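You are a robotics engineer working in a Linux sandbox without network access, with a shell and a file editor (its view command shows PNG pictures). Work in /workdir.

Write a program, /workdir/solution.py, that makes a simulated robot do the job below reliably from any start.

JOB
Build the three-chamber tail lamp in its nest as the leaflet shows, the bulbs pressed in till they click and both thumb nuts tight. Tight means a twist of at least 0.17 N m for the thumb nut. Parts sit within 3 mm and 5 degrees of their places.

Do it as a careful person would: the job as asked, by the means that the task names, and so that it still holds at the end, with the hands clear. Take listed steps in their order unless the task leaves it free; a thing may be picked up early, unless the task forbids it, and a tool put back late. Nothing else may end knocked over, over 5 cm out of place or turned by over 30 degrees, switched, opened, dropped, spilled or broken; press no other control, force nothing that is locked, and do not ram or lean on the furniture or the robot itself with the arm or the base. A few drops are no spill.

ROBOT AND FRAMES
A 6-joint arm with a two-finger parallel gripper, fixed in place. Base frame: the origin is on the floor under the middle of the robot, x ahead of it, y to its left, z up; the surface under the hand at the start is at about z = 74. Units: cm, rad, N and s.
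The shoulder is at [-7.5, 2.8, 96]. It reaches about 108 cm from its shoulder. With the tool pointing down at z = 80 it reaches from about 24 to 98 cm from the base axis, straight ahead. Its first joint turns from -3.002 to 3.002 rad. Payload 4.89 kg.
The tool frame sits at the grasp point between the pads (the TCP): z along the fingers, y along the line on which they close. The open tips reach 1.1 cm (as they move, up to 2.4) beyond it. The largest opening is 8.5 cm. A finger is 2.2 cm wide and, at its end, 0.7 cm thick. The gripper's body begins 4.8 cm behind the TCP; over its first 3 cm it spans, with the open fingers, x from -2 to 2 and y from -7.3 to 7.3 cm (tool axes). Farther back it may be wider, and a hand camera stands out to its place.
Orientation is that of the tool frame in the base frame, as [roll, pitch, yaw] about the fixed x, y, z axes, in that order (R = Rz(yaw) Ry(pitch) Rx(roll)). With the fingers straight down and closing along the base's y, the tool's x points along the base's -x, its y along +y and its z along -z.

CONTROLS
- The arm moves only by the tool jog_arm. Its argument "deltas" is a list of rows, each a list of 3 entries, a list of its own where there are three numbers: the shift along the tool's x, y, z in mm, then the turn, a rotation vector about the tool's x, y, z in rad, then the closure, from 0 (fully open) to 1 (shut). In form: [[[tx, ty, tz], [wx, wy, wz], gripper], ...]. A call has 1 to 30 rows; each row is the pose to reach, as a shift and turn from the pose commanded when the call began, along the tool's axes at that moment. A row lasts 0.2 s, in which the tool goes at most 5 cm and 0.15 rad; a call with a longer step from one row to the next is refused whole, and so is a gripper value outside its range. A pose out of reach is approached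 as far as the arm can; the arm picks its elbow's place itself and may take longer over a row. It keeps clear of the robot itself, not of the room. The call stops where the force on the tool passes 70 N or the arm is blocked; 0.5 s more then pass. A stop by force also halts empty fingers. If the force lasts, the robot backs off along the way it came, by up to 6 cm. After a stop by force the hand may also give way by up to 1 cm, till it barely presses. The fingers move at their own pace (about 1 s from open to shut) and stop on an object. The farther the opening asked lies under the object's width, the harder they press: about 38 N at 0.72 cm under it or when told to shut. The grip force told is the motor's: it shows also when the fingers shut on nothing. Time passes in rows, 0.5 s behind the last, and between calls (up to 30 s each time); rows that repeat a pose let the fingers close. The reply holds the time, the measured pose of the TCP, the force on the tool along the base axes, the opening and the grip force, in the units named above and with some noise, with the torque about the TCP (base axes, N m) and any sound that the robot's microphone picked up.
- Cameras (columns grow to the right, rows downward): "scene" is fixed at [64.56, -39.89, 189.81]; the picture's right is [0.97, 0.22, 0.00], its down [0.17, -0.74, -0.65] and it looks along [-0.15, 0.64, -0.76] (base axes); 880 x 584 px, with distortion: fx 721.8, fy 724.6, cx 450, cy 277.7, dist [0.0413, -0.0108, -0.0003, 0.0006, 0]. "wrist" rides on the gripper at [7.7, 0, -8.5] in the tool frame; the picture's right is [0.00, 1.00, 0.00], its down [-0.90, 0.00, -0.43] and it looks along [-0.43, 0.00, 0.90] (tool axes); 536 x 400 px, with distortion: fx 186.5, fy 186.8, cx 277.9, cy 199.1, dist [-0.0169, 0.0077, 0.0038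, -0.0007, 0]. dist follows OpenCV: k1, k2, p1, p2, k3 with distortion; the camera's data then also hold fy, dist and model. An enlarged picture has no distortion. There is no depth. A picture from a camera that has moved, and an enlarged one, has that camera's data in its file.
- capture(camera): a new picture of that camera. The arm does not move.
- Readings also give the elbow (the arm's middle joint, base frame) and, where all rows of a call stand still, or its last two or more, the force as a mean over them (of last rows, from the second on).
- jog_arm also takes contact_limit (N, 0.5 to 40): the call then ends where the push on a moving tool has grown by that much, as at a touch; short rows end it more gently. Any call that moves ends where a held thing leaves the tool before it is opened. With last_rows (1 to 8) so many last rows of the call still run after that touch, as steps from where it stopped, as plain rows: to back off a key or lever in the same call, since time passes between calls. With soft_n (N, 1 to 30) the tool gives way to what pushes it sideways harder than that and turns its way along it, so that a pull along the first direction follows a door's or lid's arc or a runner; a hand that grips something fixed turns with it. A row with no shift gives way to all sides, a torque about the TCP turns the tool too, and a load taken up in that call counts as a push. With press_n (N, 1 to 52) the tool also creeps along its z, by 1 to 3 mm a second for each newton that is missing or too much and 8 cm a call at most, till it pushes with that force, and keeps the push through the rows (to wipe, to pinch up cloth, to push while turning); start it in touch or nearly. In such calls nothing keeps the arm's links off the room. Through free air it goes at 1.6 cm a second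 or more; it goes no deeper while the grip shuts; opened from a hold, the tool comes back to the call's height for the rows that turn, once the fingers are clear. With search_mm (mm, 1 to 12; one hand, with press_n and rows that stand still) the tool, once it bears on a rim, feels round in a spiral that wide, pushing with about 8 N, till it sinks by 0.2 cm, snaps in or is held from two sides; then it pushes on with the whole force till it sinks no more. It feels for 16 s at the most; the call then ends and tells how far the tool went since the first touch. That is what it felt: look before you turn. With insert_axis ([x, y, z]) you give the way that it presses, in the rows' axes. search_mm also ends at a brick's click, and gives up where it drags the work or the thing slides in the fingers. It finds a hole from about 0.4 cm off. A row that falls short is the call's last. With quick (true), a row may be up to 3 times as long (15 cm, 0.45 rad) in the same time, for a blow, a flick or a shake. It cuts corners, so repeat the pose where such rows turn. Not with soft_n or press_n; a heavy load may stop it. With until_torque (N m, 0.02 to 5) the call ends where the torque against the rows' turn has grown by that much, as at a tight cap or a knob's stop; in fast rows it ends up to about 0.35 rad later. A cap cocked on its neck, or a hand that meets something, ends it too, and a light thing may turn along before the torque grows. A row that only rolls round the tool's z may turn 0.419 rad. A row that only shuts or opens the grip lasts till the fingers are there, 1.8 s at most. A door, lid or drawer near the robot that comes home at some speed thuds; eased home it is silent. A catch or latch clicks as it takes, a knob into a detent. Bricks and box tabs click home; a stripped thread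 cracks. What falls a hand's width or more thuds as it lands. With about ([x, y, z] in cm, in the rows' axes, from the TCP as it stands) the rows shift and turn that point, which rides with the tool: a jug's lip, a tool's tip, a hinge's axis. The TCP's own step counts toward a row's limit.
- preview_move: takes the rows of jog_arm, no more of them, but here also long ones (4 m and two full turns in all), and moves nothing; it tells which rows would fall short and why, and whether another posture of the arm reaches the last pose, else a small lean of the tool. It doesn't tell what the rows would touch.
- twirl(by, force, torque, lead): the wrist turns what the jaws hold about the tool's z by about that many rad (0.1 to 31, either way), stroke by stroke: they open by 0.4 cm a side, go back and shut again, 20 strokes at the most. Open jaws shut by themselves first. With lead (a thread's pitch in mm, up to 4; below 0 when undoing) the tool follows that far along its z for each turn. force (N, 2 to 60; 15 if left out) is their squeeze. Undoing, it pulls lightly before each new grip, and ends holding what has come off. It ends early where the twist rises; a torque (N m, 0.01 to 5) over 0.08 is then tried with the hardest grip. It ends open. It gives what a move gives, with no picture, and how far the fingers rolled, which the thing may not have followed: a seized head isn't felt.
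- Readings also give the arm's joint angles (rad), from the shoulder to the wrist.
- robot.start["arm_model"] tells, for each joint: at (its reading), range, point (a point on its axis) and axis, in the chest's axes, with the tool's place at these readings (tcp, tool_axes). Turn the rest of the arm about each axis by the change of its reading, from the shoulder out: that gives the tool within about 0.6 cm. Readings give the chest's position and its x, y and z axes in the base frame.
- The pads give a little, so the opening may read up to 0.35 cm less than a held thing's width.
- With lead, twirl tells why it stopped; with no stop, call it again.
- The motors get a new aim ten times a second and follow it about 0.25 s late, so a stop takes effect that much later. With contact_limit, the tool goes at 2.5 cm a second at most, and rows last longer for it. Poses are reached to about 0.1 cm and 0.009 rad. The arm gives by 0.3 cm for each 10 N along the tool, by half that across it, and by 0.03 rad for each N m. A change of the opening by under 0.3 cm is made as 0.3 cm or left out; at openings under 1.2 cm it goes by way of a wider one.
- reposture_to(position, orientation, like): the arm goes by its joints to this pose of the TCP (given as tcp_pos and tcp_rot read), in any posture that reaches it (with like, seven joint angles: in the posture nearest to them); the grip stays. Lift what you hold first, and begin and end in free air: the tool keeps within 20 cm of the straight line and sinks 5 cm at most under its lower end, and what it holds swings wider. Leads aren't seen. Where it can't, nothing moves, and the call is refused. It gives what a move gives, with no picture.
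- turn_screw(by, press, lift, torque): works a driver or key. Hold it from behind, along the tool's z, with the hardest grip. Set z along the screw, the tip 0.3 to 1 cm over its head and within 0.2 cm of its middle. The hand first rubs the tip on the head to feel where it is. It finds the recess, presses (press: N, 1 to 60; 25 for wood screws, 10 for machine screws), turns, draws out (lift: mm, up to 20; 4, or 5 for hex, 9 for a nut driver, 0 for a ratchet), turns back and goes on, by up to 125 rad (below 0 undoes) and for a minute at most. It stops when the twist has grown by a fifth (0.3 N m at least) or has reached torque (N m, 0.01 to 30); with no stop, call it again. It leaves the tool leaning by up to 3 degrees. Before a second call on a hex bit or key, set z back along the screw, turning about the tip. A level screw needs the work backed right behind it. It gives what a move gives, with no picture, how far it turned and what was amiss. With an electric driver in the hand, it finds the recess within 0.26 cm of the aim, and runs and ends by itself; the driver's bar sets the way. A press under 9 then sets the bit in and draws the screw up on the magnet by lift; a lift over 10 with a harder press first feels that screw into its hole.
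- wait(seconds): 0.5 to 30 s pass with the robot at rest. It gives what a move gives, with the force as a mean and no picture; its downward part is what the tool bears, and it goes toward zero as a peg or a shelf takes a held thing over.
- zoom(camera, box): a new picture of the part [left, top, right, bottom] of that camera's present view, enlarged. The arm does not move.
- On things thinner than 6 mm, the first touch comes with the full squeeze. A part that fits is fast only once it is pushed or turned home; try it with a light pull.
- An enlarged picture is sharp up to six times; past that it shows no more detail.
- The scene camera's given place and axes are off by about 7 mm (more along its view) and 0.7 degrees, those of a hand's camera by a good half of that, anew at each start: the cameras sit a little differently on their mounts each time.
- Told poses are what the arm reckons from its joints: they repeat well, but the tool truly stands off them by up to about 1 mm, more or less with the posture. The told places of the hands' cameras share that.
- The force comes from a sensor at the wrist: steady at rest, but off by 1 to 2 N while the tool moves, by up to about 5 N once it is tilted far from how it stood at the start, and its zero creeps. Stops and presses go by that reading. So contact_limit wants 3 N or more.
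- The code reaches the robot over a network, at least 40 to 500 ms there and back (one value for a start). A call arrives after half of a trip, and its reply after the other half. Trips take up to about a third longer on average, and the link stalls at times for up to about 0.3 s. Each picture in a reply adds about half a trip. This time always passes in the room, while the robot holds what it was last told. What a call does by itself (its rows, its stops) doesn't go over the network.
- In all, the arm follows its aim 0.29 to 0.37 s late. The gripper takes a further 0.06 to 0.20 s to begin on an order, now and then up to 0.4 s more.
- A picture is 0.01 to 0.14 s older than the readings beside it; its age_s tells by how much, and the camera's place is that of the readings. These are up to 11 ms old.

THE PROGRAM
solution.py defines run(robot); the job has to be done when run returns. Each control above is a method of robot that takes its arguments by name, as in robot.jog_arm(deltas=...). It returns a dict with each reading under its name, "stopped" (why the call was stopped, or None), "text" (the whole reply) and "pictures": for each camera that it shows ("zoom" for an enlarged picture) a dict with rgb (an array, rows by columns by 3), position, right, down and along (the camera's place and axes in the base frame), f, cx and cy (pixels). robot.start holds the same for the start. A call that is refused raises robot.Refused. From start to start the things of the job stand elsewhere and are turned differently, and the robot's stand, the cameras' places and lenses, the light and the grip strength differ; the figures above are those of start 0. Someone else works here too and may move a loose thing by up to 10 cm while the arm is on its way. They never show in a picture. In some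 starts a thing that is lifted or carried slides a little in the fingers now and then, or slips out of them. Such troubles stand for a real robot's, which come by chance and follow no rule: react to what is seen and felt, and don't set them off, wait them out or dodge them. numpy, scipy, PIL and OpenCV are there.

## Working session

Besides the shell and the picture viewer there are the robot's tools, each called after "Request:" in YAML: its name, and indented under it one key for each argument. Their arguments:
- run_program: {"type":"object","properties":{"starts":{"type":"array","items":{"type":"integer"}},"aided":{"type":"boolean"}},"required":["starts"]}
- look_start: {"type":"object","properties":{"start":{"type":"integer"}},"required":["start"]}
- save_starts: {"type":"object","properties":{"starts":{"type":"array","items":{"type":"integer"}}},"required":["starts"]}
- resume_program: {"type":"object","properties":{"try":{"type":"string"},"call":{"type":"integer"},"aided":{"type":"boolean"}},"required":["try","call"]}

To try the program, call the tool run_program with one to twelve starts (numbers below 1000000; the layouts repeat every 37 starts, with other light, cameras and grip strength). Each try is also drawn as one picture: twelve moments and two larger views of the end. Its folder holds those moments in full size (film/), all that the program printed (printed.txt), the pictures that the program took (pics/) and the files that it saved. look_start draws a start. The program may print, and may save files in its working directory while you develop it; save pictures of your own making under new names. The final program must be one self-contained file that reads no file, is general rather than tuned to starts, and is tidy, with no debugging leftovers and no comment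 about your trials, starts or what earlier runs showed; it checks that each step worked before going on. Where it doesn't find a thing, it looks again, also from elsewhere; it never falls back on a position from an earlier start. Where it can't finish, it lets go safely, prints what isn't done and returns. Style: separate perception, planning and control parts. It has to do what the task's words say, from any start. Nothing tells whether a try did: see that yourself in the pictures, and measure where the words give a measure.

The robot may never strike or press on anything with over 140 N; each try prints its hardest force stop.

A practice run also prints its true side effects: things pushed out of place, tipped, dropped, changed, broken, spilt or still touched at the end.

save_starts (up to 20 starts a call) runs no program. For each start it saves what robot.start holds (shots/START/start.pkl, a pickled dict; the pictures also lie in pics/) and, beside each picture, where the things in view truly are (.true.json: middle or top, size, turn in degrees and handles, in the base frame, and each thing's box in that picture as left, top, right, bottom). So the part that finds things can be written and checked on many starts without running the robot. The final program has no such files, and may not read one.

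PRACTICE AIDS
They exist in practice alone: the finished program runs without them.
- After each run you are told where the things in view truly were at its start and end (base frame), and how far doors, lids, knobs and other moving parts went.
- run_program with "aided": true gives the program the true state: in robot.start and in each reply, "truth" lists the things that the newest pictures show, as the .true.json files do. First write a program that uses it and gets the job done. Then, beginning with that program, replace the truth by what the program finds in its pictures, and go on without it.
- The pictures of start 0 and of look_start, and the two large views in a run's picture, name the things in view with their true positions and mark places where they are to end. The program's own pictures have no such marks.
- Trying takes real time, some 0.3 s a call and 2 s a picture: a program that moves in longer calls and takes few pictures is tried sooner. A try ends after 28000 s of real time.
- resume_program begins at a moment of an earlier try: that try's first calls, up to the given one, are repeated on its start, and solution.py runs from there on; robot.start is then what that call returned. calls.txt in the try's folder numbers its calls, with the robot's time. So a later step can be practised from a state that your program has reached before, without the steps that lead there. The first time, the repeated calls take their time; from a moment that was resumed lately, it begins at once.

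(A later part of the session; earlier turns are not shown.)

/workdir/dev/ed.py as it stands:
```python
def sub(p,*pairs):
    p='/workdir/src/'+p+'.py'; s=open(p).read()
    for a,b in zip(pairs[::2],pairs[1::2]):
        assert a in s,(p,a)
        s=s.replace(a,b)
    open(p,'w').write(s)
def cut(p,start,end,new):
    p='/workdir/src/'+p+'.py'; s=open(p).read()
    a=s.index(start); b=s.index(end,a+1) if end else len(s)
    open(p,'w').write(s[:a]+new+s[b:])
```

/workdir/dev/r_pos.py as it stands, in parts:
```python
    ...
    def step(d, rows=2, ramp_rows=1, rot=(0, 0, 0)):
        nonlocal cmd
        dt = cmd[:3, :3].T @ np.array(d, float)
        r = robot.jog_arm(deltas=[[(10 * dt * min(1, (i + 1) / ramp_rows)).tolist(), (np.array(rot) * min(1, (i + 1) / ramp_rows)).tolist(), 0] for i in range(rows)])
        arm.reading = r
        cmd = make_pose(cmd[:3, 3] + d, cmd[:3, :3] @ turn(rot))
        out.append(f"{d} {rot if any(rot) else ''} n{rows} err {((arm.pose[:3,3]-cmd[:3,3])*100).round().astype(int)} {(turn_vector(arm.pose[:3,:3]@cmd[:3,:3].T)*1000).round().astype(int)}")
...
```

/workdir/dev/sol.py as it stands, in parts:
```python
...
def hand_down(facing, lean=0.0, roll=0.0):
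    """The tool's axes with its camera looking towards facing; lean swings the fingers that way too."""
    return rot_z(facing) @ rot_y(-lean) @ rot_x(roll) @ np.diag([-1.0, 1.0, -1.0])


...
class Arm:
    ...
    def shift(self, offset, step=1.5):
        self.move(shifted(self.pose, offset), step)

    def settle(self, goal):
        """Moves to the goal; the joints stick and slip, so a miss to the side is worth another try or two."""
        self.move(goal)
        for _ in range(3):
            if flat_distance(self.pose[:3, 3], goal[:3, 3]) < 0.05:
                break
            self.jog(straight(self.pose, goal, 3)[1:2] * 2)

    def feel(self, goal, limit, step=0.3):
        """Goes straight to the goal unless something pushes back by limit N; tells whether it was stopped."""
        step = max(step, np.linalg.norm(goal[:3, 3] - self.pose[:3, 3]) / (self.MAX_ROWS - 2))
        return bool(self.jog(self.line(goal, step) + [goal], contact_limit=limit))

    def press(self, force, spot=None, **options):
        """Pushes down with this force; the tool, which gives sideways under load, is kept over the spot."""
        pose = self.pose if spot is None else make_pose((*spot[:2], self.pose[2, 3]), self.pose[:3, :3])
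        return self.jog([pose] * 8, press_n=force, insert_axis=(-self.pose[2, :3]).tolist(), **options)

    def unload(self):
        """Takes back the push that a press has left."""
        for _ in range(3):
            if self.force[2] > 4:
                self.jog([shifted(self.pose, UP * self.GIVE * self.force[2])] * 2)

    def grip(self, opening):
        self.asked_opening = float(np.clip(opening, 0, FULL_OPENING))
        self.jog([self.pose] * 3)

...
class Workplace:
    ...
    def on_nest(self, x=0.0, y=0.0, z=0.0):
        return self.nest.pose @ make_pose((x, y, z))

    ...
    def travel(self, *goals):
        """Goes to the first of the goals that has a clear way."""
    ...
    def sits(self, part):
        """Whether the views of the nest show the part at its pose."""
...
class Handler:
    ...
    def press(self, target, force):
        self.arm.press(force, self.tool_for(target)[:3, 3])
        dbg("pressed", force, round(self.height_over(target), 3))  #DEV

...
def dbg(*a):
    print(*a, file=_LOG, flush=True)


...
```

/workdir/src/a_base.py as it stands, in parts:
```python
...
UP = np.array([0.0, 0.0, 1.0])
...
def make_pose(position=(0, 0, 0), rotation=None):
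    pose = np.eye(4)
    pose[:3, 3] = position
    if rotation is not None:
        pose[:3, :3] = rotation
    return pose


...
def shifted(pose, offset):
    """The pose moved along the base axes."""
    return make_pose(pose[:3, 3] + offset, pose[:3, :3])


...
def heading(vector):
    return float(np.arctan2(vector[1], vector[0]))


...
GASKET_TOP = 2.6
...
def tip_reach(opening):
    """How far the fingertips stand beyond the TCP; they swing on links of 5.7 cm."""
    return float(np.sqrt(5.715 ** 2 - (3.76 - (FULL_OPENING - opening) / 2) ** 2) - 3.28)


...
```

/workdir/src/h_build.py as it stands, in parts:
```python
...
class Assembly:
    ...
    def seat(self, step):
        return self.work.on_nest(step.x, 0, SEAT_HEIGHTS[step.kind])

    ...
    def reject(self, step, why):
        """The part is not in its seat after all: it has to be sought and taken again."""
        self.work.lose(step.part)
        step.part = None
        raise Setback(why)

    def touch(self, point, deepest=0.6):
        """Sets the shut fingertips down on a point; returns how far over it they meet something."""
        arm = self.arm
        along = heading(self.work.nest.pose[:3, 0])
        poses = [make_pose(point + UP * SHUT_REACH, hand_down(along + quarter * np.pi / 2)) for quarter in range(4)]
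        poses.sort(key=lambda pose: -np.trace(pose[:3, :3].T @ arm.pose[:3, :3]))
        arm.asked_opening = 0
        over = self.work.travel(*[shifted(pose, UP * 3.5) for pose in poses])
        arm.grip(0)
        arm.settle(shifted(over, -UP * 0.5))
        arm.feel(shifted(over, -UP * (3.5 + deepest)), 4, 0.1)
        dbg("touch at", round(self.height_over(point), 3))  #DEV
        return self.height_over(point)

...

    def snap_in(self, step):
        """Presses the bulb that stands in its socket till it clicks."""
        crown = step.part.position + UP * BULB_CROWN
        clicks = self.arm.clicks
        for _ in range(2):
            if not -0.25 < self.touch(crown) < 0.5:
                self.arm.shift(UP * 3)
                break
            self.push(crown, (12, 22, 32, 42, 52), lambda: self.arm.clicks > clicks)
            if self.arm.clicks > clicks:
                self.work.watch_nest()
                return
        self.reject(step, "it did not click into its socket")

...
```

```bash
cd /workdir && cat src/a_base.py; cat src/z_dev.py; cat build.py
```

```text
"""Builds the three-chamber tail lamp in its nest.

Order of the leaflet: reflector, three bulbs, gasket, three lenses, bezel, two thumb nuts.
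Parts of this file: geometry, part models, perception, planning, control, the job.
Lengths are in cm, angles in rad, poses are 4 x 4 matrices in the robot's base frame.
"""
import functools
import itertools
from dataclasses import dataclass, field

import cv2
import numpy as np
from scipy import ndimage
from scipy.optimize import least_squares
from scipy.spatial import ConvexHull
from scipy.spatial.transform import Rotation

# ======================================================================================
# Geometry
# ======================================================================================

UP = np.array([0.0, 0.0, 1.0])


def turn(vector):
    return Rotation.from_rotvec(vector).as_matrix()


def turn_vector(matrix):
    return Rotation.from_matrix(matrix).as_rotvec()


def rot_x(angle):
    return turn([angle, 0, 0])


def rot_y(angle):
    return turn([0, angle, 0])


def rot_z(angle):
    return turn([0, 0, angle])


def make_pose(position=(0, 0, 0), rotation=None):
    pose = np.eye(4)
    pose[:3, 3] = position
    if rotation is not None:
        pose[:3, :3] = rotation
    return pose


def spun(rotation):
    return make_pose(rotation=rotation)


def shifted(pose, offset):
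    """The pose moved along the base axes."""
    return make_pose(pose[:3, 3] + offset, pose[:3, :3])


def inverse(pose):
    return make_pose(-pose[:3, :3].T @ pose[:3, 3], pose[:3, :3].T)


def carry(pose, points):
    return np.asarray(points, float) @ pose[:3, :3].T + pose[:3, 3]


def unit(vector):
    return vector / (np.linalg.norm(vector, axis=-1, keepdims=True) + 1e-12)


def heading(vector):
    return float(np.arctan2(vector[1], vector[0]))


def level(angle):
    return np.array([np.cos(angle), np.sin(angle), 0.0])


def wrap(angle, period=2 * np.pi):
    return (angle + period / 2) % period - period / 2


def angle_between(a, b):
    return float(np.arccos(np.clip(unit(a) @ unit(b), -1, 1)))


def flat_distance(a, b):
    return float(np.linalg.norm((np.asarray(a) - b)[:2]))


def swing(a, b):
    """The shortest rotation that takes direction a to direction b."""
    axis = np.cross(a, b)
    if np.linalg.norm(axis) < 1e-9:
        axis = np.cross(a, [0.6, 0.8, 0.01])
    return turn(unit(axis) * angle_between(a, b))


class Solid:
    """A convex body, kept as its corners and its bounding planes."""

    def __init__(self, corners, planes=None):
        self.corners = np.asarray(corners, float)
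        if planes is None:
            planes = np.unique(np.round(ConvexHull(self.corners).equations, 5), axis=0)
        self.planes = planes
        self.middle = (self.corners.max(0) + self.corners.min(0)) / 2
        self.radius = float(np.linalg.norm(self.corners - self.middle, axis=1).max())

    def at(self, pose):
        normals = self.planes[:, :3] @ pose[:3, :3].T
        return Solid(carry(pose, self.corners), np.c_[normals, self.planes[:, 3] - normals @ pose[:3, 3]])

    def distance(self, points):
        """A lower bound of the distance to the body; below zero inside."""
        return (points @ self.planes[:, :3].T + self.planes[:, 3]).max(-1)

    def hides(self, eye, points, margin=0.0):
        """Which points lie behind the body (grown by margin) as seen from the eye."""
        rays = points - eye
        room = margin - self.planes[:, 3] - self.planes[:, :3] @ eye
        slope = rays @ self.planes[:, :3].T
        slope[np.abs(slope) < 1e-9] = 1e-9
        enter = np.where(slope < 0, room / slope, 0.0).max(1)
        leave = np.where(slope > 0, room / slope, np.inf).min(1)
        return (enter < leave) & (enter < 1 - 0.03 / np.linalg.norm(rays, axis=1))


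def box_corners(x, y, z):
    return np.array(list(itertools.product(x, y, z)), float)


def box(x, y, z):
    return Solid(box_corners(x, y, z))


def ring(radius, z, x=0.0, count=32):
    angle = np.arange(count) * 2 * np.pi / count
    return np.c_[x + radius * np.cos(angle), radius * np.sin(angle), np.full(count, z)]


def lathe(profile, x=0.0, count=32):
    """A round body from (height, radius) pairs."""
    return Solid(np.vstack([ring(radius, z, x, count) for z, radius in profile]))


def slab(length, width, z, corner):
    """A plate with rounded corners."""
    centres = box_corners((corner - length / 2, length / 2 - corner), (corner - width / 2, width / 2 - corner), z)
    return Solid((centres[:, None] + ring(corner, 0, count=12)).reshape(-1, 3))


def circle_edge(radius, z, x=0.0, side=0, count=36):
    """Samples of a level circle: points, tangents, and the half that shows (1 far, -1 near, 0 both)."""
    points = ring(radius, z, x, count)
    return np.c_[points, np.cross(UP, ring(1, 0, count=count)), np.full(count, side)]


def line_edge(start, end, count):
    start, end = np.array(start, float), np.array(end, float)
    share = (np.arange(count)[:, None] + 0.75) / (count + 0.5)
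    return np.c_[start + (end - start) * share, np.tile(unit(end - start), (count, 1)), np.zeros(count)]


def frame_edge(x, y, z, counts):
    corners = [(x[0], y[0], z), (x[1], y[0], z), (x[1], y[1], z), (x[0], y[1], z)]
    return np.vstack([line_edge(corners[i], corners[(i + 1) % 4], counts[i % 2]) for i in range(4)])


# ======================================================================================
# Part models
# ======================================================================================

TABLE_Z = 74.0
CHAMBERS = {"orange": -6.0, "red": 0.0, "white": 6.0}
STUDS = (-11.8, 11.8)
# Heights over the nest's plate.
NEST_THICKNESS = 1.0
POCKET_FLOOR = 1.9
HOUSING_TOP = 2.2
SOCKET_TOP = 2.78
GASKET_TOP = 2.6
COLLAR_TOP = 2.9
BEZEL_TOP = 3.7
STUD_TOP = 4.9
# A bulb's origin is the middle of its glass; x runs along its blade's width, z to its dome.
BULB_SHOULDER = 1.4
BLADE_LENGTH = 0.8
BULB_CROWN = 1.3
LENS_HEIGHT = 3.6
NUT_HEIGHT = 1.7
REST_HEIGHT = 1.4
THREAD_PITCH_MM = 1.0


@dataclass
class Shape:
    """What the camera can match (outlines of solids, drawn edges) and what the hand must avoid."""
    solids: list
    edges: np.ndarray = field(default_factory=lambda: np.zeros((0, 7)))
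    bulk: list = None

    def __post_init__(self):
        self.bulk = self.bulk or self.solids
        self.corners = np.vstack([solid.corners for solid in self.bulk])
        self.radius = float(np.linalg.norm(self.corners, axis=1).max())


def holed_plate(thickness, big, small):
    holes = [(x, big, 40) for x in CHAMBERS.values()] + [(x, small, 14) for x in STUDS]
    edges = [circle_edge(r, thickness, x, -1, n) for x, r, n in holes]
    edges += [circle_edge(r, 0, x, 1, n) for x, r, n in holes[:3]]
    return Shape([slab(26, 5.6, (0, thickness), 0.6)], np.vstack(edges))


def nest_shape(bare):
    """The nest with the housing; the sockets and the pocket show only while it is bare."""
    solids = [box((-15.95, 15.95), (-5.13, 5.13), (-NEST_THICKNESS + 0.05, 0)),
              box((-13, 13), (-2.8, 2.8), (0, HOUSING_TOP - 0.03))]
    solids += [lathe([(COLLAR_TOP, 0.295), (STUD_TOP - 0.08, 0.295), (STUD_TOP, 0.24)], x, 16) for x in STUDS]
    blocks = [box((x - 1.3, x + 1.3), (side * 2.85, side * 3.65), (0, 1.4))
              for x in (-10.2, 0, 10.2) for side in (-1, 1)]
    blocks += [box((side * 13.05, side * 14.05), (-1.5, 1.5), (0, 1.4)) for side in (-1, 1)]
    collars = [lathe([(HOUSING_TOP, 0.6), (COLLAR_TOP, 0.6)], x, 12) for x in STUDS]
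    sockets = [lathe([(POCKET_FLOOR, 1.0), (SOCKET_TOP - 0.1, 1.0), (SOCKET_TOP, 0.9)], x) for x in CHAMBERS.values()]
    edges = [frame_edge((x - 2.2, x + 2.2), (-5.0, -4.0), 0.02, (4, 3)) for x in (-6, 0)]
    return Shape(solids + (sockets if bare else []), np.vstack(edges), solids + blocks + collars + sockets)


def leaflet_shape():
    """The stand of the leaflet; its origin is the middle of its front foot."""
    return Shape([Solid([(x, y, z) for x in (-21.2, 21.2) for y, z in ((0, 0), (14.7, 26.7), (20, 0))])])


SHAPES = {
    "nest": nest_shape(False),
    "bare nest": nest_shape(True),
    "leaflet": leaflet_shape(),
    "reflector": Shape([slab(16.4, 4.4, (0, 0.2), 0.4)]
                       + [lathe([(0.2, 1.85), (1.48, 1.85), (1.6, 1.75)], x) for x in CHAMBERS.values()]),
    "gasket": holed_plate(0.4, 1.97, 0.68),
    "bezel": holed_plate(0.8, 2.33, 0.36),
    "lens": Shape([lathe([(0, 2.57), (0.3, 2.57)], count=48),
                   lathe([(0.3, 2.25), (2.95, 2.22), (3.39, 1.9), (LENS_HEIGHT, 0.8)], count=48)],
                  np.vstack([circle_edge(2.225, 2.95, side=-1, count=60), circle_edge(1.905, 3.39, side=-1, count=60)])),
    "nut": Shape([lathe([(0, 0.78), (0.5, 0.78)]), lathe([(0.5, 1.135), (NUT_HEIGHT, 1.135)])],
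                 circle_edge(0.32, NUT_HEIGHT + 0.01, count=12)),
    "bulb": Shape([box((-0.69, 0.69), (-0.187, 0.187), (-BULB_SHOULDER - BLADE_LENGTH + 0.02, -BULB_SHOULDER)),
                   lathe([(-BULB_SHOULDER, 0.905), (-0.95, 0.905)], count=24),
                   lathe([(-0.95, 0.77), (-0.6, 1.0), (0.6, 1.0), (0.96, 0.9), (1.23, 0.63), (BULB_CROWN, 0.15)],
                         count=24)]),
    "rack": Shape([box((-7.5, 7.5), (-2, 2), (0, 1.17))]
                  + [lathe([(1.17, 1.0), (1.9, 1.0), (2.0, 0.9)], x, 24) for x in (-5, 0, 5)]),
}


@dataclass(eq=False)
class Thing:
    kind: str
    pose: np.ndarray
    colour: str = ""
    support: float = 0.0
    fitted: bool = False

    @property
    def shape(self):
        return SHAPES[self.kind]

    @property
    def position(self):
        return self.pose[:3, 3]

    @property
    def name(self):
        return f"{self.colour} {self.kind}".strip()

    def bulk(self):
        return [solid.at(self.pose) for solid in self.shape.bulk]


FULL_OPENING = 8.5
PAD_HALF_WIDTH = 1.1
CAMERA_IN_TOOL = make_pose((7.7, 0, -8.5), np.c_[[0, 1, 0], [-0.9035, 0, -0.4286], [-0.4286, 0, 0.9035]])


def tip_reach(opening):
    """How far the fingertips stand beyond the TCP; they swing on links of 5.7 cm."""
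    return float(np.sqrt(5.715 ** 2 - (3.76 - (FULL_OPENING - opening) / 2) ** 2) - 3.28)


SHUT_REACH = tip_reach(0) - 0.09


def hand_solids(opening):
    """The fingers (pad, back and links of each), the palm, the body, the camera and the rear box."""
    tip, half = tip_reach(opening), opening / 2
    solids = []
    for side in (-1, 1):
        pad = box_corners((-PAD_HALF_WIDTH, PAD_HALF_WIDTH), (half, half + 0.72), (tip - 3.75, tip))
        back = np.vstack([box_corners((-0.8, 0.8), (half + 0.5, half + 0.75), (tip - 0.1,)),
                          box_corners((-0.8, 0.8), (half + 0.5, half + 1.4), (tip - 0.9, tip - 3.75))])
        links = np.vstack([box_corners((-1.5, 1.5), (half + 0.3, half + 2.6), (tip - 3.6,)),
                           box_corners((-2, 2), (half + 0.3, half + 3.0), (tip - 5.0,)),
                           box_corners((-2, 2), (1.0, 6.2 + 0.13 * opening), (-7.0 + 0.2 * opening, -8.5))])
        solids += [Solid(corners * (1, side, 1)) for corners in (pad, back, links)]
    solids += [box((-2, 2), (-4, 4), (-9, -4.8)), lathe([(-8, 3.0), (-9.3, 3.9), (-19, 3.9)], count=12),
               box((-1.3, 1.3), (-1.3, 1.3), (-2.7, -0.1)).at(CAMERA_IN_TOOL),
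               box((-5.5, -3.0), (-1.7, 1.7), (-12.2, -7.7))]
    return solids




import pickle as _pk, time as _time, sys as _sys, traceback as _tb
_LOG = open("log.txt", "w") if __name__ != "sol" else _sys.stdout
np.set_printoptions(precision=3, suppress=True, linewidth=200)


def dbg(*a):
    print(*a, file=_LOG, flush=True)


class Recorder:
    def __init__(self, robot):
        self._r, self.start, self.Refused, self.n, self.truth, self.t = robot, robot.start, robot.Refused, CALL0, {}, 0

    def __getattr__(self, name):
        def call(**kw):
            r = getattr(self._r, name)(**kw)
            self.n += 1
            if "truth" in r:
                self.last_truth = r["truth"]
            if "tcp_pos" in r:
                skip = ("time", "tcp_", "ft_", "grip", "joint", "elbow", "chest")
                extra = [l for l in r["text"].split("\n") if not l.startswith(skip)]
                o = {k: v for k, v in kw.items() if k not in ("deltas", "insert_axis")}
                dbg(f"  #{self.n} t{r['time']} {name[:5]}{len(kw.get('deltas', ''))}", o or "", r["tcp_pos"], "F", r["ft_force"], "T", r["ft_torque"], "w", r["grip_width"], r["gripper_force"], *extra)
            return r
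        return call


_shots = [0]


def show(tag, views, items):
    """items: (shape, pose)"""
    ims = []
    for v in views:
        im = np.ascontiguousarray(v.rgb[..., ::-1])
        for k, (shape, pose) in enumerate(items):
            for u in v.project(visible_edges(v, shape, pose)[0]):
                cv2.circle(im, (int(u[0] * 8), int(u[1] * 8)), 6, ((255, 0, 255), (0, 255, 255), (255, 255, 0))[k % 3], -1, cv2.LINE_AA, 3)
        ims.append(cv2.copyMakeBorder(im, 0, 600 - im.shape[0], 0, 0, 0)[:max(w.rgb.shape[0] for w in views)])
    _shots[0] += 1
    f = f"ov{_shots[0]:03d}_{tag.replace(' ', '_')}.jpg"
    cv2.imwrite(f, np.hstack(ims), [1, 88])
    dbg("  >", f)
    return f


def dump(name, obj):
    def slim(o):
        if isinstance(o, View):
            return ("view", {k: v for k, v in o.__dict__.items() if k not in ("smooth", "blockers")}, [(s.corners, s.planes) for s in o.blockers])
        if isinstance(o, Thing):
            return ("thing", dict(o.__dict__))
        if isinstance(o, (list, tuple)):
            return type(o)(slim(x) for x in o)
        if isinstance(o, dict):
            return {k: slim(x) for k, x in o.items()}
        return o
    _pk.dump(slim(obj), open(name + ".pkl", "wb"))


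def undump(path):
    def fat(o):
        if isinstance(o, tuple) and len(o) and isinstance(o[0], str) and o[0] == "view":
            v = View.__new__(View)
            v.__dict__.update(o[1])
            v.smooth = cv2.GaussianBlur(v.rgb.astype(np.float32), (0, 0), 0.8)
            v.blockers = [Solid(*s) for s in o[2]]
            return v
        if isinstance(o, tuple) and len(o) and isinstance(o[0], str) and o[0] == "thing":
            return Thing(**o[1])
        if isinstance(o, (list, tuple)):
            return type(o)(fat(x) for x in o)
        if isinstance(o, dict):
            return {k: fat(x) for k, x in o.items()}
        return o
    return fat(_pk.load(open(path, "rb")))


def brief(pose):
    return f"{pose[:3, 3].round(3)} z{pose[:3, 2].round(3)} h{np.degrees(heading(pose[:3, 0])):.2f}"


def checkpoint(work, index):
    work.arm.rest()
    dbg("CHECKPOINT step", index, "call", work.arm.robot.n)
    plain = lambda o: {k: v for k, v in o.__dict__.items()}
    d = plain(work)
    for k in ("arm", "cameras", "kinematics", "router"):
        d.pop(k)
    d["clutter"] = [s.corners for s in work.clutter]
    c = plain(work.cameras); c.pop("robot"); c.pop("arm")
    dump(f"ck{index}", (d, c, plain(work.kinematics), work.arm.asked_opening))


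def restore(robot):
    d, c, k, opening = undump(f"/workdir/runs/{RESUME}/ck{FIRST}.pkl")
    work = Workplace.__new__(Workplace)
    work.__dict__.update(d)
    work.clutter = [Solid(s) for s in d["clutter"]]
    work.arm = Arm(robot)
    work.arm.asked_opening = opening
    work.cameras = Cameras.__new__(Cameras)
    work.cameras.__dict__.update(c, robot=robot, arm=work.arm)
    work.kinematics = Kinematics.__new__(Kinematics)
    work.kinematics.__dict__.update(k)
    work.router = Router(work.kinematics)
    return work


_run = run


def run(robot):
    try:
        _run(Recorder(robot))
    except Exception:
        dbg(_tb.format_exc())
        raise
import sys, re, glob
# build.py [final] [extra files...]
args = sys.argv[1:]
final = 'final' in args
extra = [a for a in args if a.endswith('.py')]
files = sorted(glob.glob('/workdir/src/[a-y]_*.py'))
text = ''.join(open(f).read() for f in files)
if final:
    text = ''.join(l for l in text.splitlines(True) if '#DEV' not in l)
else:
    o = dict(a.split('=') for a in args if '=' in a)
    call = 0
    if 'resume' in o:
        call = int(re.search(rf"CHECKPOINT step {o['first']} call (\d+)", open(f"/workdir/runs/{o['resume']}/log.txt").read()).group(1))
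        print('resume', o['resume'], 'call', call)
    text += f"\nRESUME, FIRST, LAST, CALL0 = {o.get('resume')!r}, {o.get('first', 0)}, {o.get('last', 99)}, {call}\n"
    text += ''.join('\n' + open(f).read() for f in extra) + open('/workdir/src/z_dev.py').read()
open('/workdir/solution.py', 'w').write(text.rstrip('\n') + '\n')
if not final:
    open('/workdir/dev/sol.py', 'w').write(text)
compile(text, 'solution.py', 'exec')
print(len(text.splitlines()), 'lines')
```

```bash
cd /workdir && cat src/f_job.py
```

```text
# ======================================================================================
# The job: getting to know the bench
# ======================================================================================

# Places over which to look at the bench: x and y in the nest's frame, and how the camera is turned.
MAIN_STATIONS = [(-38, -8, 0), (-36, 14, 0), (0, -8, 0), (0, 8, 0), (36, 14, 0), (38, -8, 0)]
SIDE_STATIONS = [(52, 6, 0.6), (40, 26, 0.6), (28, 24, 1.2), (16, 10, 0), (-16, 10, 0), (-28, 24, -1.2),
                 (-42, 24, -0.6), (-52, 2, -0.6), (-18, -14, 0), (18, -14, 0)]
LOOK_DISTANCES = {"reflector": 22, "bulb": 20, "gasket": 25, "lens": 22, "bezel": 25, "nut": 20}


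class Workplace:
    """The robot together with what it knows of the bench."""

    def __init__(self, robot):
        self.arm = Arm(robot)
        self.cameras = Cameras(robot, self.arm)
        self.kinematics = Kinematics(robot.start)
        self.router = Router(self.kinematics)
        self.first_view = View(robot.start["pictures"]["scene"])
        self.nest = None
        self.leaflet = None
        self.things = []
        self.clutter = []
        self.mat_points = np.zeros((0, 3))
        self.held = None
        self.hold = None
        self.lost = []
        self.watch_poses = []
        self.nest_views = []

    @property
    def table_z(self):
        return self.nest.pose[2, 3] - NEST_THICKNESS if self.nest else TABLE_Z

    @property
    def load(self):
        return carry(self.hold, outer_points(self.held.kind)) if self.held else None

    def loose(self):
        return [thing for thing in self.things if not thing.fitted and thing is not self.held]

    def on_nest(self, x=0.0, y=0.0, z=0.0):
        return self.nest.pose @ make_pose((x, y, z))

    def obstacles(self, *ignored):
        things = [thing for thing in (self.nest, self.leaflet, *self.things)
                  if thing and thing is not self.held and thing not in ignored]
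        return [solid for thing in things for solid in thing.bulk()] + self.clutter

    def clearance(self, *ignored):
        return Clearance(self.obstacles(*ignored), self.table_z)

    def route(self, goal):
        opening = max(self.arm.opening, self.arm.asked_opening)
        return self.router.route(self.arm.pose, goal, self.clearance(), opening, self.load)

    def travel(self, *goals):
        """Goes to the first of the goals that has a clear way."""
        clearance = self.clearance()
        for goal, reachable in zip(goals, self.kinematics.reaches(goals)):
            if reachable and (len(goals) == 1 or clearance.of_hand([goal], self.arm.opening, self.load) > 1):
                way = self.route(goal)
                if way:
                    self.arm.follow(way)
                    return goal
        raise Setback("there is no clear way")

    def viewpoints(self, point, distance, facing=None, slant=0.0):
        """Poses from which to look at the point, the wanted one first."""
        outward = heading(self.kinematics.outward(point))
        facing = outward if facing is None else facing
        options = [(facing + swivel, slant + more, distance * farther)
                   for more, farther in ((0, 1), (0.2, 1), (0.4, 1.1), (0.6, 1.3), (0.8, 1.6))
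                   for swivel in (0, wrap(outward - facing), 0.5, -0.5, 1.0, -1.0)]
        return [viewpoint(point, reach, direction, lean) for direction, lean, reach in options]

    def first_looks(self):
        """Views in which to seek the nest: those of the start, then new ones from high over the robot's front."""
        yield self.first_view
        yield self.cameras.wide
        for direction in (0.0, -0.8, 0.8):
            self.travel(make_pose(50 * level(direction) + UP * (TABLE_Z + 36), hand_down(direction)))
            yield self.cameras.scene()
            yield self.cameras.wrist()

    def get_bearings(self):
        """Finds the nest and the leaflet roughly."""
        for view in self.first_looks():
            nest = find_nest(view, (50, 0), 85)
            leaflet = None if nest is None else find_leaflet([view], nest)
            if leaflet is not None:
                self.nest, self.leaflet = Thing("bare nest", nest), Thing("leaflet", leaflet)
                return
        raise Setback("the nest and its leaflet are not to be seen")

    def calibrate(self):
        """Finds the nest's exact pose and the true seat of the hand's camera, from views all round the nest."""
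        facing = heading(self.nest.pose[:3, 1])
        self.travel(*self.viewpoints(carry(self.nest.pose, (0, -2, 2)), 27, facing))
        rough = find_nest(self.cameras.wrist(), self.nest.position, 25)
        if rough is not None:
            self.leaflet.pose = rough @ inverse(self.nest.pose) @ self.leaflet.pose
            self.nest.pose = rough
        views = [self.cameras.close_up(carry(self.nest.pose, box_corners((-16, 16), (-5, 5), (0,))))]
        for swivel, distance, slant in ((-1.45, 19, 0.1), (-0.5, 15, 0.75), (0, 15, 0.1), (0.5, 15, 0.75),
                                        (1.45, 19, 0.1)):
            self.travel(*self.viewpoints(carry(self.nest.pose, (0, 0, 2)), distance, facing + swivel, slant))
            views.append(self.cameras.close_up(carry(self.nest.pose, box_corners((-9, 9), (-5, 5), (1,)))))
        mount, pose, support = calibrate_mount(views, self.nest.pose)
        dbg("mount", mount[:3, 3], turn_vector(mount[:3, :3]), brief(pose), support)  #DEV
        if support < 0.6:
            raise Setback("the views of the nest do not agree")
        self.cameras.mount, self.nest.pose = mount, pose

    def survey(self, stations):
        """Looks over the bench from stations given in the nest's frame."""
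        views = []
        for x, y, swivel in stations:
            try:
                self.travel(*self.viewpoints(self.on_nest(x, y)[:3, 3], 32, heading(self.nest.pose[:3, 1]) + swivel))
            except Setback:
                continue
            views += self.cameras.panorama()
        if not views:
            raise Setback("no place from which to look over the bench is in reach")
        leaflet = find_leaflet(views, self.nest.pose, self.leaflet.pose)
        if leaflet is not None:
            self.leaflet.pose = leaflet
        chart = self.refresh(views, self.on_nest(0, 5, 0.5), (68, 38))
        self.mat_points = np.vstack([self.mat_points, chart.points[~chart.grown(~chart.bench(), 4)][::37]])

    def refresh(self, views, frame, halves):
        """Brings the list of loose things and the clutter up to date with what the views show."""
        fixed = [self.nest, self.leaflet] + [thing for thing in self.things if thing.fitted]
        chart = Overhead(views, frame, halves, 0.2, [solid for thing in fixed for solid in thing.bulk()])
        for thing in self.loose():
            if chart.read(chart.valid, carry(thing.pose, outer_points(thing.kind))).mean() > 0.7:
                if not still_there(thing, best_views(views, thing.position)):
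                    dbg("   gone", thing.name, brief(thing.pose))  #DEV
                    self.things.remove(thing)
        found, clutter = find_things(chart, self.table_z, self.loose())
        self.things += found
        self.clutter = [solid for solid in self.clutter if chart.read(chart.valid, solid.middle[None]) < 0.5] + clutter
        dbg("   refresh: new", [(t.name, t.position.round(1), round(t.support, 2)) for t in found], len(self.clutter), "clutter")  #DEV
        return chart

    def look_round(self, point, distance):
        """Looks down on a place and takes stock of what lies round it."""
        self.travel(*self.viewpoints(point, distance))
        view = self.cameras.close_up(point + box_corners((-10, 10), (-10, 10), (0,)))
        self.refresh([view], make_pose((*point[:2], self.table_z + 1.5)), (24, 24))

    def find(self, kind, colour):
        """The loose part of this kind, freshly seen; it is sought ever more widely if it is not where it was."""
        def candidates():
            return sorted((thing for thing in self.loose() if (thing.kind, thing.colour) == (kind, colour)),
                          key=lambda thing: flat_distance(thing.position, self.nest.position) - 40 * thing.support)

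        for thing in [thing for thing in self.lost if (thing.kind, thing.colour) == (kind, colour)]:
            self.lost.remove(thing)
            self.look_round(np.r_[thing.position[:2], self.table_z], 32)
        for stations in (None, None, MAIN_STATIONS, SIDE_STATIONS, MAIN_STATIONS):
            if stations:
                self.survey(stations)
            for thing in candidates():
                self.look_round(thing.position, LOOK_DISTANCES[kind])
                if thing in self.things and self.locate(thing):
                    return thing
                self.look_round(thing.position, 36)
        raise Setback("it is not to be seen on the bench")

    def locate(self, thing):
        """Fixes the pose of the part under the camera; a part that does not bear this out is struck off."""
        views = [self.close_up(thing)]
        if thing.kind == "bulb":
            across = [heading(thing.pose[:3, 2]) + side for side in (-np.pi / 2, np.pi / 2)]
            across.sort(key=lambda facing: -level(facing) @ self.kinematics.outward(thing.position))
            self.travel(*self.viewpoints(thing.position, 16, across[0], 0.7))
            views.append(self.close_up(thing))
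            thing.pose, thing.support = fit_lying_bulb(thing, views, self.table_z, views[0].blockers, True)
        else:
            thing.pose, thing.support = fit_level(thing.kind, views, thing.pose, 0.7)
        dbg("located", thing.name, brief(thing.pose), round(thing.support, 2))  #DEV
        show("locate " + thing.name, views, [(thing.shape, thing.pose)])  #DEV
        if thing.support < 0.5:
            self.things.remove(thing)
        return thing in self.things

    def lose(self, thing):
        """Strikes a part off the list; it lies somewhere near its last pose."""
        thing.fitted = False
        if thing in self.things:
            self.things.remove(thing)
        self.lost.append(thing)

    def look_over(self, centre, poses=()):
        """Three views of a place from left, right and above, by the given poses if any."""
        self.arm.asked_opening = FULL_OPENING
        views = []
        for index, (x, slant) in enumerate(((-12, 0.5), (0, 0.0), (12, 0.5))):
            options = self.viewpoints(carry(centre, (x, 0, 0)), 28, heading(centre[:3, 1]), slant)
            self.travel(*poses[index:index + 1], *options)
            views.append(self.cameras.close_up(carry(centre, box_corners((-19, 19), (-8, 8), (0,)))))
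        return views

    def watch_nest(self):
        """Takes the views of the nest by which a part that falls on it can later be told from the rest."""
        self.nest_views = self.look_over(self.on_nest(0, 0, 2), [view.tool for view in self.nest_views])

    def sits(self, part):
        """Whether the views of the nest show the part at its pose."""
        views = self.look_over(self.on_nest(0, 0, 2), [view.tool for view in self.nest_views])
        pose, support = fit_pose(part.shape, views, part.pose, (0.2, 0.2, 0.2, 0.005, 0.02, 0.02), reach=0.3)
        error = np.abs(carry(inverse(part.pose) @ pose, part.shape.corners) - part.shape.corners).max()
        dbg("sits", part.name, brief(inverse(part.pose) @ pose), round(support, 2), round(error, 2))  #DEV
        show("sits", views, [(part.shape, pose)])  #DEV
        if support > 0.55 and error < 0.25:
            self.nest_views = views
        return views is self.nest_views

    def close_up(self, thing):
        """An enlarged view of a part; what else is known to stand in front of it is left out of any fit."""
        view = self.cameras.close_up(np.vstack([carry(thing.pose, thing.shape.corners),
                                                thing.position + box_corners(*[(-1.7, 1.7)] * 3)]))
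        near = [other for other in (self.leaflet, *self.things) if other is not thing and other is not self.held]
        view.blockers += [solid for other in near if other.kind not in ("gasket", "bezel", "reflector")
                          for solid in other.bulk()]
        return view
```

```bash
cd /workdir && ls runs; for r in runs/01[0-9]_*; do echo == $r; grep -A14 -m1 -E "^lowered to 1\.[0-3]" $r/log.txt | grep -E "lowered|pressed|heard|press_n" | cut -c1-200 | head -8; done 2>/dev/null | head -90
```

```text
002_start0
003_start7
004_start7
005_start13
005_start5
006_start0
006_start1
006_start13
006_start2
006_start3
006_start4
006_start6
006_start9
007_start4
008_start4
009_start4
010_start4
011_start4
012_start4
013_start4
014_start4
015_start4
016_start4
017_start4
018_start1
018_start2
019_start2
020_start2
== runs/010_start4
lowered to 1.067 force [ 1.  -0.1 -0.5]
== runs/011_start4
lowered to 1.096 force [ 1.  -0.6  0.6]
== runs/012_start4
== runs/013_start4
== runs/014_start4
lowered to 1.049 force [ 0.8 -0.4  0.3]
  #194 t402.6 jog_a8 {'press_n': 6} [52.46, 59.35, 80.17] F [2.0, 0.1, 6.4] T [0.06, 0.06, 0.02] w 5.59 17.1 mean force: [1.13, -0.61, 5.11]
pressed 6 1.039 [0.053 0.006]
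  #195 t405.1 jog_a8 {'press_n': 10} [52.47, 59.39, 79.89] F [1.0, -0.5, 7.7] T [0.1, 0.05, 0.01] w 5.59 17.4 mean force: [0.94, -0.85, 7.69]
pressed 10 0.759 [0.032 0.042]
  #196 t407.7 jog_a8 {'press_n': 15} [52.46, 59.39, 79.12] F [0.2, -1.4, 13.0] T [-0.03, 0.12, 0.06] w 5.59 17.3 mean force: [0.04, -0.95, 9.63]
pressed 15 -0.011 [0.028 0.031]
== runs/015_start4
== runs/016_start4
lowered to 1.072 force [ 0.3 -0.6  0.3]
  #194 t402.5 jog_a8 {'press_n': 6} [52.45, 59.43, 80.24] F [-0.4, -1.6, 5.1] T [0.15, 0.0, 0.01] w 5.59 18.0 mean force: [-0.33, -1.27, 4.78]
pressed 6 1.042 [0.06  0.033]
  #195 t405.0 jog_a8 {'press_n': 10} [52.43, 59.45, 80.04] F [1.3, -0.6, 8.3] T [0.1, 0.05, 0.04] w 5.59 17.3 mean force: [0.68, -0.79, 7.75]
pressed 10 0.842 [0.034 0.038]
  #196 t407.6 jog_a8 {'press_n': 15} [52.44, 59.46, 79.17] F [0.1, -1.2, 10.1] T [0.1, 0.17, -0.03] w 5.59 17.8 mean force: [-0.19, -0.95, 9.0]
pressed 15 -0.028 [0.026 0.049]
== runs/017_start4
== runs/018_start1
lowered to 1.156 force [ 0.4 -1.   1.3]
  #195 t401.5 jog_a8 {'press_n': 6} [63.04, 48.82, 80.42] F [-0.5, -1.1, 4.8] T [0.1, 0.06, 0.0] w 5.61 25.1 mean force: [-0.66, -1.46, 4.84]
pressed 6 1.146 [0.044 0.101]
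  #196 t403.9 jog_a8 {'press_n': 10} [63.09, 48.85, 80.25] F [0.9, -0.7, 8.1] T [0.16, 0.08, 0.01] w 5.61 24.6 mean force: [0.08, -0.83, 7.96]
pressed 10 0.976 [0.058 0.164]
  #197 t406.3 jog_a8 {'press_n': 15} [63.08, 48.81, 79.4] F [0.2, -0.4, 8.6] T [0.07, 0.01, 0.02] w 5.61 25.2 mean force: [0.26, -0.66, 9.38]
pressed 15 0.126 [0.071 0.119]
  #198 t408.6 jog_a8 {'press_n': 20} [63.07, 48.83, 79.27] F [-2.5, -2.5, 20.3] T [0.03, 0.07, 0.02] w 5.61 25.2 mean force: [-1.86, -1.76, 17.99]
== runs/018_start2
lowered to 1.22 force [0.7 1.1 0.8]
  #209 t395.5 jog_a8 {'press_n': 6} [45.34, 52.32, 80.28] F [-0.2, 0.0, 5.2] T [-0.14, 0.09, 0.02] w 5.6 17.2 mean force: [-0.39, 0.22, 4.83]
pressed 6 1.21 [-0.021  0.04 ]
  #210 t398.0 jog_a8 {'press_n': 10} [45.38, 52.34, 80.21] F [-0.4, -0.7, 8.2] T [-0.06, 0.25, 0.11] w 5.6 17.0 mean force: [-0.89, -0.53, 8.76]
pressed 10 1.14 [-0.014  0.075]
  #211 t400.3 jog_a8 {'press_n': 15} [45.42, 52.34, 79.63] F [1.2, -0.6, 11.5] T [-0.09, 0.25, 0.05] w 5.6 17.6 mean force: [0.05, 0.1, 10.33]
pressed 15 0.56 [0.025 0.107]
  #212 t402.7 jog_a8 {'press_n': 20} [45.43, 52.34, 79.44] F [-1.3, 0.6, 20.6] T [-0.19, 0.2, 0.0] w 5.6 17.2 mean force: [-0.83, 0.84, 17.78]
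== runs/019_start2
lowered to 1.244 force [0.7 0.4 0.5] [-0.02, 0.13, 0.05]
  #246 t464.7 jog_a8 {'press_n': 12} [45.31, 52.41, 80.22] F [-1.1, -0.6, 9.1] T [-0.11, 0.16, 0.08] w 5.6 17.0 mean force: [-0.82, -1.35, 10.61]
pressed 12 1.134
  #247 t467.0 jog_a8 {'press_n': 20} [45.28, 52.32, 79.42] F [-3.2, -2.1, 18.4] T [-0.21, 0.06, -0.01] w 5.6 16.9 mean force: [-1.5, -0.76, 14.38]
pressed 20 0.334
```

```bash
cd /workdir && cat src/d_plan2.py
```

```text
# ======================================================================================
# Planning: grasps and seats
# ======================================================================================

@dataclass
class Grasp:
    """The tool's pose on a part. final tells whether the part can be fitted from this hold."""
    pose: np.ndarray
    width: float
    opening: float
    cost: float
    final: bool = True


def pinch(tip, axes, width, gap, cost, final=True):
    """The grasp that brings the middle of the fingertips' ends to a point."""
    return Grasp(make_pose(tip - tip_reach(width) * axes[:, 2], axes), width, width + 2 * gap, cost, final)


def bulb_grasps(bulb):
    """Slanted holds from the dome's side, from which a lying bulb can be stood up; any others only shift it."""
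    direction = heading(bulb.pose[:3, 2])
    slope = np.arcsin(bulb.pose[2, 2])
    for gap, lean in itertools.product((0.6, 0.35), np.radians(np.arange(-60, 61, 5))):
        off_axis = np.pi / 2 - lean - slope
        tip = bulb.position + UP * max(-0.6, PAD_HALF_WIDTH * abs(np.sin(lean)) - 0.85)
        cost = 0.6 - gap
        if 0.45 < off_axis < 0.95:
            axes = hand_down(direction + np.pi, lean) @ rot_z(np.pi)
            yield pinch(tip, axes, 2.0, gap, cost + 2 * abs(off_axis - 0.7))
        for flip in (0, np.pi) if round(np.degrees(lean)) % 15 == 0 else ():
            yield pinch(tip, hand_down(direction + np.pi, lean) @ rot_z(flip), 2.0, gap, cost + abs(lean), False)
            length = BULB_CROWN + BULB_SHOULDER + BLADE_LENGTH
            middle = tip + (BULB_CROWN - length / 2) * bulb.pose[:3, 2]
            axes = hand_down(direction + np.pi / 2, lean) @ rot_z(flip)
            yield pinch(middle, axes, length, gap, cost + abs(lean) + 1, False)


def round_grasps(centre, width, low, gaps, final_lean):
    """Holds on an upright cylinder from all round, the pads reaching down to low over its centre."""
    for gap, lean, facing in itertools.product(gaps, (0, 0.25, -0.25, 0.5, -0.5, 0.75, -0.75),
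                                               np.arange(24) * np.pi / 12):
        tip = centre + UP * (low + PAD_HALF_WIDTH * abs(np.sin(lean)))
        yield pinch(tip, hand_down(facing, lean), width, gap, gaps[0] - gap + 2 * abs(lean), abs(lean) <= final_lean)


def plate_grasps(plate, places, width, low, gaps):
    """Holds across a long part."""
    for gap, x, flip, roll in itertools.product(gaps, places, (0, np.pi), (0, 0.2, -0.2, 0.4, -0.4)):
        tip = carry(plate.pose, (x, 0, low + PAD_HALF_WIDTH * abs(np.sin(roll))))
        axes = hand_down(heading(plate.pose[:3, 0]) + flip, roll)
        yield pinch(tip, axes, width, gap, gaps[0] - gap + 0.1 * abs(x) + 3 * abs(roll))


def grasps_of(thing):
    if thing.kind == "bulb":
        return list(bulb_grasps(thing))
    if thing.kind == "lens":
        return list(round_grasps(thing.position, 4.5, 0.9, (0.7, 0.4), 0.5))
    if thing.kind == "nut":
        return list(round_grasps(thing.position, 2.34, 0.4, (0.7, 0.4), 0))
    if thing.kind == "reflector":
        return list(plate_grasps(thing, (0, -6, 6), 3.7, 0.45, (0.7, 0.4)))
    return list(plate_grasps(thing, (0, -3, 3), 5.6, -0.1, (0.7, 0.4)))


SEAT_HEIGHTS = {"reflector": POCKET_FLOOR, "bulb": SOCKET_TOP + BULB_SHOULDER, "gasket": HOUSING_TOP,
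                "lens": GASKET_TOP, "bezel": COLLAR_TOP, "nut": BEZEL_TOP}
# How far over its seat a part is clear of all that it goes over.
HOVER_HEIGHTS = {"reflector": 3.6, "bulb": 2.6, "gasket": 4.0, "lens": 3.6, "bezel": 4.0, "nut": 2.2}
# How far over its seat the hand lets go of it at the latest.
RELEASE_HEIGHTS = {"bulb": 0.35, "gasket": 0.1}


def seat_poses(kind, seat):
    """The poses in which a part is right in its seat."""
    count = 24 if kind in ("lens", "nut") else 2
    return [seat @ spun(rot_z(angle)) for angle in np.arange(count) * 2 * np.pi / count]


class GraspPlanner:
    """Chooses how to take a part and how to set it down, among the other things on the bench."""
    LIFT = 4.5
    RELEASE_GAP = 0.35

    def __init__(self, kinematics, obstacles, table_z):
        self.kinematics, self.table_z = kinematics, table_z
        self.room = Clearance(obstacles, -np.inf)
        self.floor = Clearance([], table_z)

    def strains(self, poses, rise):
        """How awkward each pose, and the one over it, is for the arm; infinite if out of reach."""
        joints, within = self.kinematics.solve([*poses, *[shifted(pose, UP * rise) for pose in poses]])
        strain = 1.5 * ramp(-joints[:, 2], -0.7, -0.3) + ramp(-np.abs(np.sin(joints[:, 4])), -0.7, -0.35)
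        strain += 0.05 * np.abs(joints[:, 5]) + ramp(np.abs(joints[:, 5]), 2.6, 3.0)
        return np.where(within, strain, np.inf).reshape(2, -1).max(0)

    def tightness(self, pose, opening, least):
        """How little room the hand has on its way down to the pose; infinite under the least."""
        if self.floor.of_hand([pose], opening) < 0.03:
            return np.inf
        room = self.room.of_hand([shifted(pose, UP * rise) for rise in (0, 1.2, 2.5, self.LIFT)], opening)
        return np.inf if room < least else 1 - min(room, 1)

    def cheapest(self, options, costs, surcharge):
        """The option with the least cost plus surcharge, and that sum; surcharges are never negative."""
        best = (None, np.inf)
        for index in np.argsort(costs):
            if costs[index] >= best[1]:
                break
            total = costs[index] + surcharge(options[index])
            if total < best[1]:
                best = (options[index], total)
        return best

    def landing(self, kind, hold, width, targets):
        """The target that suits a part held at hold in the tool's frame, and its cost."""
        def tool(target):
            return shifted(target, UP * RELEASE_HEIGHTS.get(kind, 0)) @ inverse(hold)

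        strains = self.strains([tool(target) for target in targets], HOVER_HEIGHTS[kind])
        return self.cheapest(targets, strains,
                             lambda target: self.tightness(tool(target), width + 2 * self.RELEASE_GAP, 0.02))

    def grasp(self, thing, grasps, landing_cost):
        costs = np.array([grasp.cost for grasp in grasps]) + self.strains([grasp.pose for grasp in grasps], self.LIFT)

        def surcharge(grasp):
            tightness = self.tightness(grasp.pose, grasp.opening, 0.12)
            return tightness + (landing_cost(inverse(grasp.pose) @ thing.pose, grasp) if tightness < np.inf else 0)

        return self.cheapest(grasps, costs, surcharge)

    def direct(self, thing, targets):
        """A grasp from which the part can go straight to its seat, or None."""
        known = {}

        def landing_cost(hold, grasp):
            key = tuple(np.round(hold[:3, 2:].ravel(), 1))
            if key not in known or thing.kind not in ("lens", "nut"):
                known[key] = self.landing(thing.kind, hold, grasp.width, targets)[1]
            return known[key]

        grasps = [grasp for grasp in grasps_of(thing) if grasp.final]
        return self.grasp(thing, grasps, landing_cost)[0] if grasps else None

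    def any_grasp(self, thing):
        return self.grasp(thing, grasps_of(thing), lambda hold, grasp: 0)[0]

    def parking(self, thing, hold, width, spots, targets):
        """Where to lay a held part so that it can be taken straight to its seat from there; None if nowhere."""
        for spot in spots:
            poses = [shifted(spun(rot_z(angle)) @ lying_pose(thing), spot) for angle in np.arange(12) * np.pi / 6]
            poses = [pose for pose in poses if self.room.of_points(carry(pose, outer_points(thing.kind))) > 2]
            while poses:
                pose = self.landing(thing.kind, hold, width, poses)[0]
                if pose is None:
                    break
                if self.direct(Thing(thing.kind, pose), targets):
                    return pose
                poses = [other for other in poses if other is not pose]
        return None


def lying_pose(thing):
    """The pose in which the part would rest on a level top at the origin."""
    if thing.kind != "bulb":
        return np.eye(4)
    axis = thing.pose[:3, 2]
    return make_pose(UP * 0.97, swing(axis, level(heading(axis)) - 0.05 * UP) @ thing.pose[:3, :3])


@functools.cache
def outer_points(kind):
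    return np.vstack([surface_points(solid, 0.9) for solid in SHAPES[kind].bulk])
```

```bash
cd /workdir && cat dev/ed.py dev/sm.sh dev/lg.sh && cat > /tmp/e1.py <<'EOF'
import sys; sys.path.insert(0,'/workdir/dev')
from ed import *
cut('h_build.py', '    def touch(self, point', '    def snap_in', '''    def touch(self, point, opening=0.0):
        """Sets the fingertips down on a point, or astride it along the nest; returns the height where they meet something."""
        arm = self.arm
        along = heading(self.work.nest.pose[:3, 0])
        poses = [make_pose(point + UP * bearing_reach(opening), hand_down(along + quarter * np.pi / 2))
                 for quarter in ((1, 3) if opening else range(4))]
        poses.sort(key=lambda pose: -np.trace(pose[:3, :3].T @ arm.pose[:3, :3]))
        arm.asked_opening = opening
        over = self.work.travel(*[shifted(pose, UP * 3.5) for pose in poses])
        arm.grip(opening)
        arm.settle(shifted(over, -UP * 0.5))
        arm.feel(shifted(over, -UP * 4.1), 4, 0.1)
        dbg("touch at", round(self.height_over(point), 3))  #DEV
        return self.height_over(point)

    def height_over(self, point):
        return float(self.arm.pose[2, 3] - bearing_reach(self.arm.asked_opening) - point[2])

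    def push(self, point, forces, done):
        """Presses ever harder on what the fingertips touch till done() holds, then lifts them."""
        for force in forces:
            self.arm.press(force, point)
            dbg("pressed", force, round(self.height_over(point), 3), self.arm.clicks)  #DEV
            if done():
                break
        self.arm.unload()
        self.arm.shift(UP * 3)

    def press_gasket(self):
        """Pushes the gasket home straight, with a finger on either side of the middle cup."""
        point = self.work.on_nest(0, 0, GASKET_TOP)[:3, 3]
        if self.touch(point, 4.6) < 1.5:
            self.push(point, (15, 20, 25, 30, 35, 40, 46, 52), lambda: False)

    def tamp(self, kind):
        """Presses down both ends of a long part lightly."""
        x, z = self.PRESS_POINTS[kind]
        for side in (-1, 1):
            point = self.work.on_nest(side * x, 0, z)[:3, 3]
            if self.touch(point) < 2.5:
                self.push(point, (6, 12), lambda: self.height_over(point) < 0.1)

    def bed_down(self, step):
        """Makes sure that a part lies flat in its seat."""
        if step.kind == "gasket":
            self.press_gasket()
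        if self.work.sits(step.part):
            return
        if step.kind in self.PRESS_POINTS:
            self.tamp(step.kind)
        if not self.work.sits(step.part):
            raise SystemExit
            self.reject(step, "it does not lie in its seat")

''')
sub('a_base.py', '''SHUT_REACH = tip_reach(0) - 0.09
''', '''def bearing_reach(opening):
    """The same for fingertips that bear on something."""
    return tip_reach(opening) - 0.09
''')
EOF
python3 /tmp/e1.py; grep -n SHUT_REACH src/*; python3 build.py resume=019_start2 first=4 last=4
```

```text
def sub(p,*pairs):
    p='/workdir/src/'+p+'.py'; s=open(p).read()
    for a,b in zip(pairs[::2],pairs[1::2]):
        assert a in s,(p,a)
        s=s.replace(a,b)
    open(p,'w').write(s)
def cut(p,start,end,new):
    p='/workdir/src/'+p+'.py'; s=open(p).read()
    a=s.index(start); b=s.index(end,a+1) if end else len(s)
    open(p,'w').write(s[:a]+new+s[b:])
#!/bin/bash
# sm.sh RUN...: one line per step
for r in "$@"; do echo "== $r"; grep -h -e "^lowered" -e "^pressed" -e "^searched" -e "^touch" -e "^sits" -e CHECKP -e SETBACK -e "^park" -e SLID -e "^stray" -e "stopped: the" -e "^twist" -e Error /workdir/runs/$r/log.txt | python3 -c "
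import sys,re
s=sys.stdin.read()
s=re.sub(r' force \[.*','',s); s=re.sub(r'park .*','park',s); s=re.sub(r' *#\d+ .*fingers rolled: (\S+) .*stopped: (.{0,22}).*',r'twirl \1 \2',s)
s=re.sub(r'(\d\.\d\d)\d+',r'\1',s); s=re.sub(r' +',' ',s); s=re.sub(r'pressed (\d+) (\S+)( \d+)?',r'p\1:\2',s); s=s.replace('lowered to','L').replace('touch at','T')
s=re.sub(r'sits (.*?) \[(.*?)\] z\[.*?\] h\S+',r'sits[\2]',s)
print(s.replace('\n',' | ').replace('CHECKPOINT step','\n').replace(' call ','@'))"; done
#!/bin/bash
# lg.sh run [from-pattern] [width] [all]: the log without the noisy lines
f=/workdir/runs/$1/log.txt
sed -n "/${2:-.}/,\$p" $f | grep -v -e "sighting" -e "calib view" -e "    check" -e "leaflet score" -e "^  > " -e "refresh: new \[\] " | sed -e 's/np.float64//g; s/array//g; s/mean force: \[[^]]*\]//; s/stopped in row \([0-9]*\): the force on the tool changed by as much.*/TOUCH/; s/contact_limit/cl/; s/  */ /g' | if [ -z "$4" ]; then grep -v -E "jog_a[0-9]+ \[.*w [0-9.]+ [0-9.-]+ ?$" | sed 's/ T \[[^]]*\]//'; else cat; fi | cut -c1-${3:-200}
src/a_base.py:294:SHUT_REACH = tip_reach(0) - 0.09
src/h_build.py:103:        poses = [make_pose(point + UP * SHUT_REACH, hand_down(along + quarter * np.pi / 2)) for quarter in range(4)]
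src/h_build.py:114:        return float(self.arm.pose[2, 3] - SHUT_REACH - point[2])
resume 019_start2 call 228
2094 linesTraceback (most recent call last):
  File "/tmp/e1.py", line 3, in <module>
    cut('h_build.py', '    def touch(self, point', '    def snap_in', '''    def touch(self, point, opening=0.0):
    ~~~^^^^^^^^^^^^^^^^^^^^^^^^^^^^^^^^^^^^^^^^^^^^^^^^^^^^^^^^^^^^^^^^^^^^^^^^^^^^^^^^^^^^^^^^^^^^^^^^^^^^^^^^^^
            """Sets the fingertips down on a point, or astride it along the nest; returns the height where they meet something."""
            ^^^^^^^^^^^^^^^^^^^^^^^^^^^^^^^^^^^^^^^^^^^^^^^^^^^^^^^^^^^^^^^^^^^^^^^^^^^^^^^^^^^^^^^^^^^^^^^^^^^^^^^^^^^^^^^^^^^^^^
    ...<51 lines>...
    
    
    ''')
    ^^^^
  File "/workdir/dev/ed.py", line 8, in cut
    p='/workdir/src/'+p+'.py'; s=open(p).read()
                                 ~~~~^^^
FileNotFoundError: [Errno 2] No such file or directory: '/workdir/src/h_build.py.py'
```

```bash
cd /workdir && sed -i "s/'h_build.py'/'h_build'/; s/'a_base.py'/'a_base'/" /tmp/e1.py && python3 /tmp/e1.py; sed -i 's/            raise SystemExit/            raise KeyError("stop")  #DEV/' src/h_build.py; grep -n SHUT_REACH src/*; python3 build.py resume=019_start2 first=4 last=4
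```

```text
resume 019_start2 call 228
2101 lines
```

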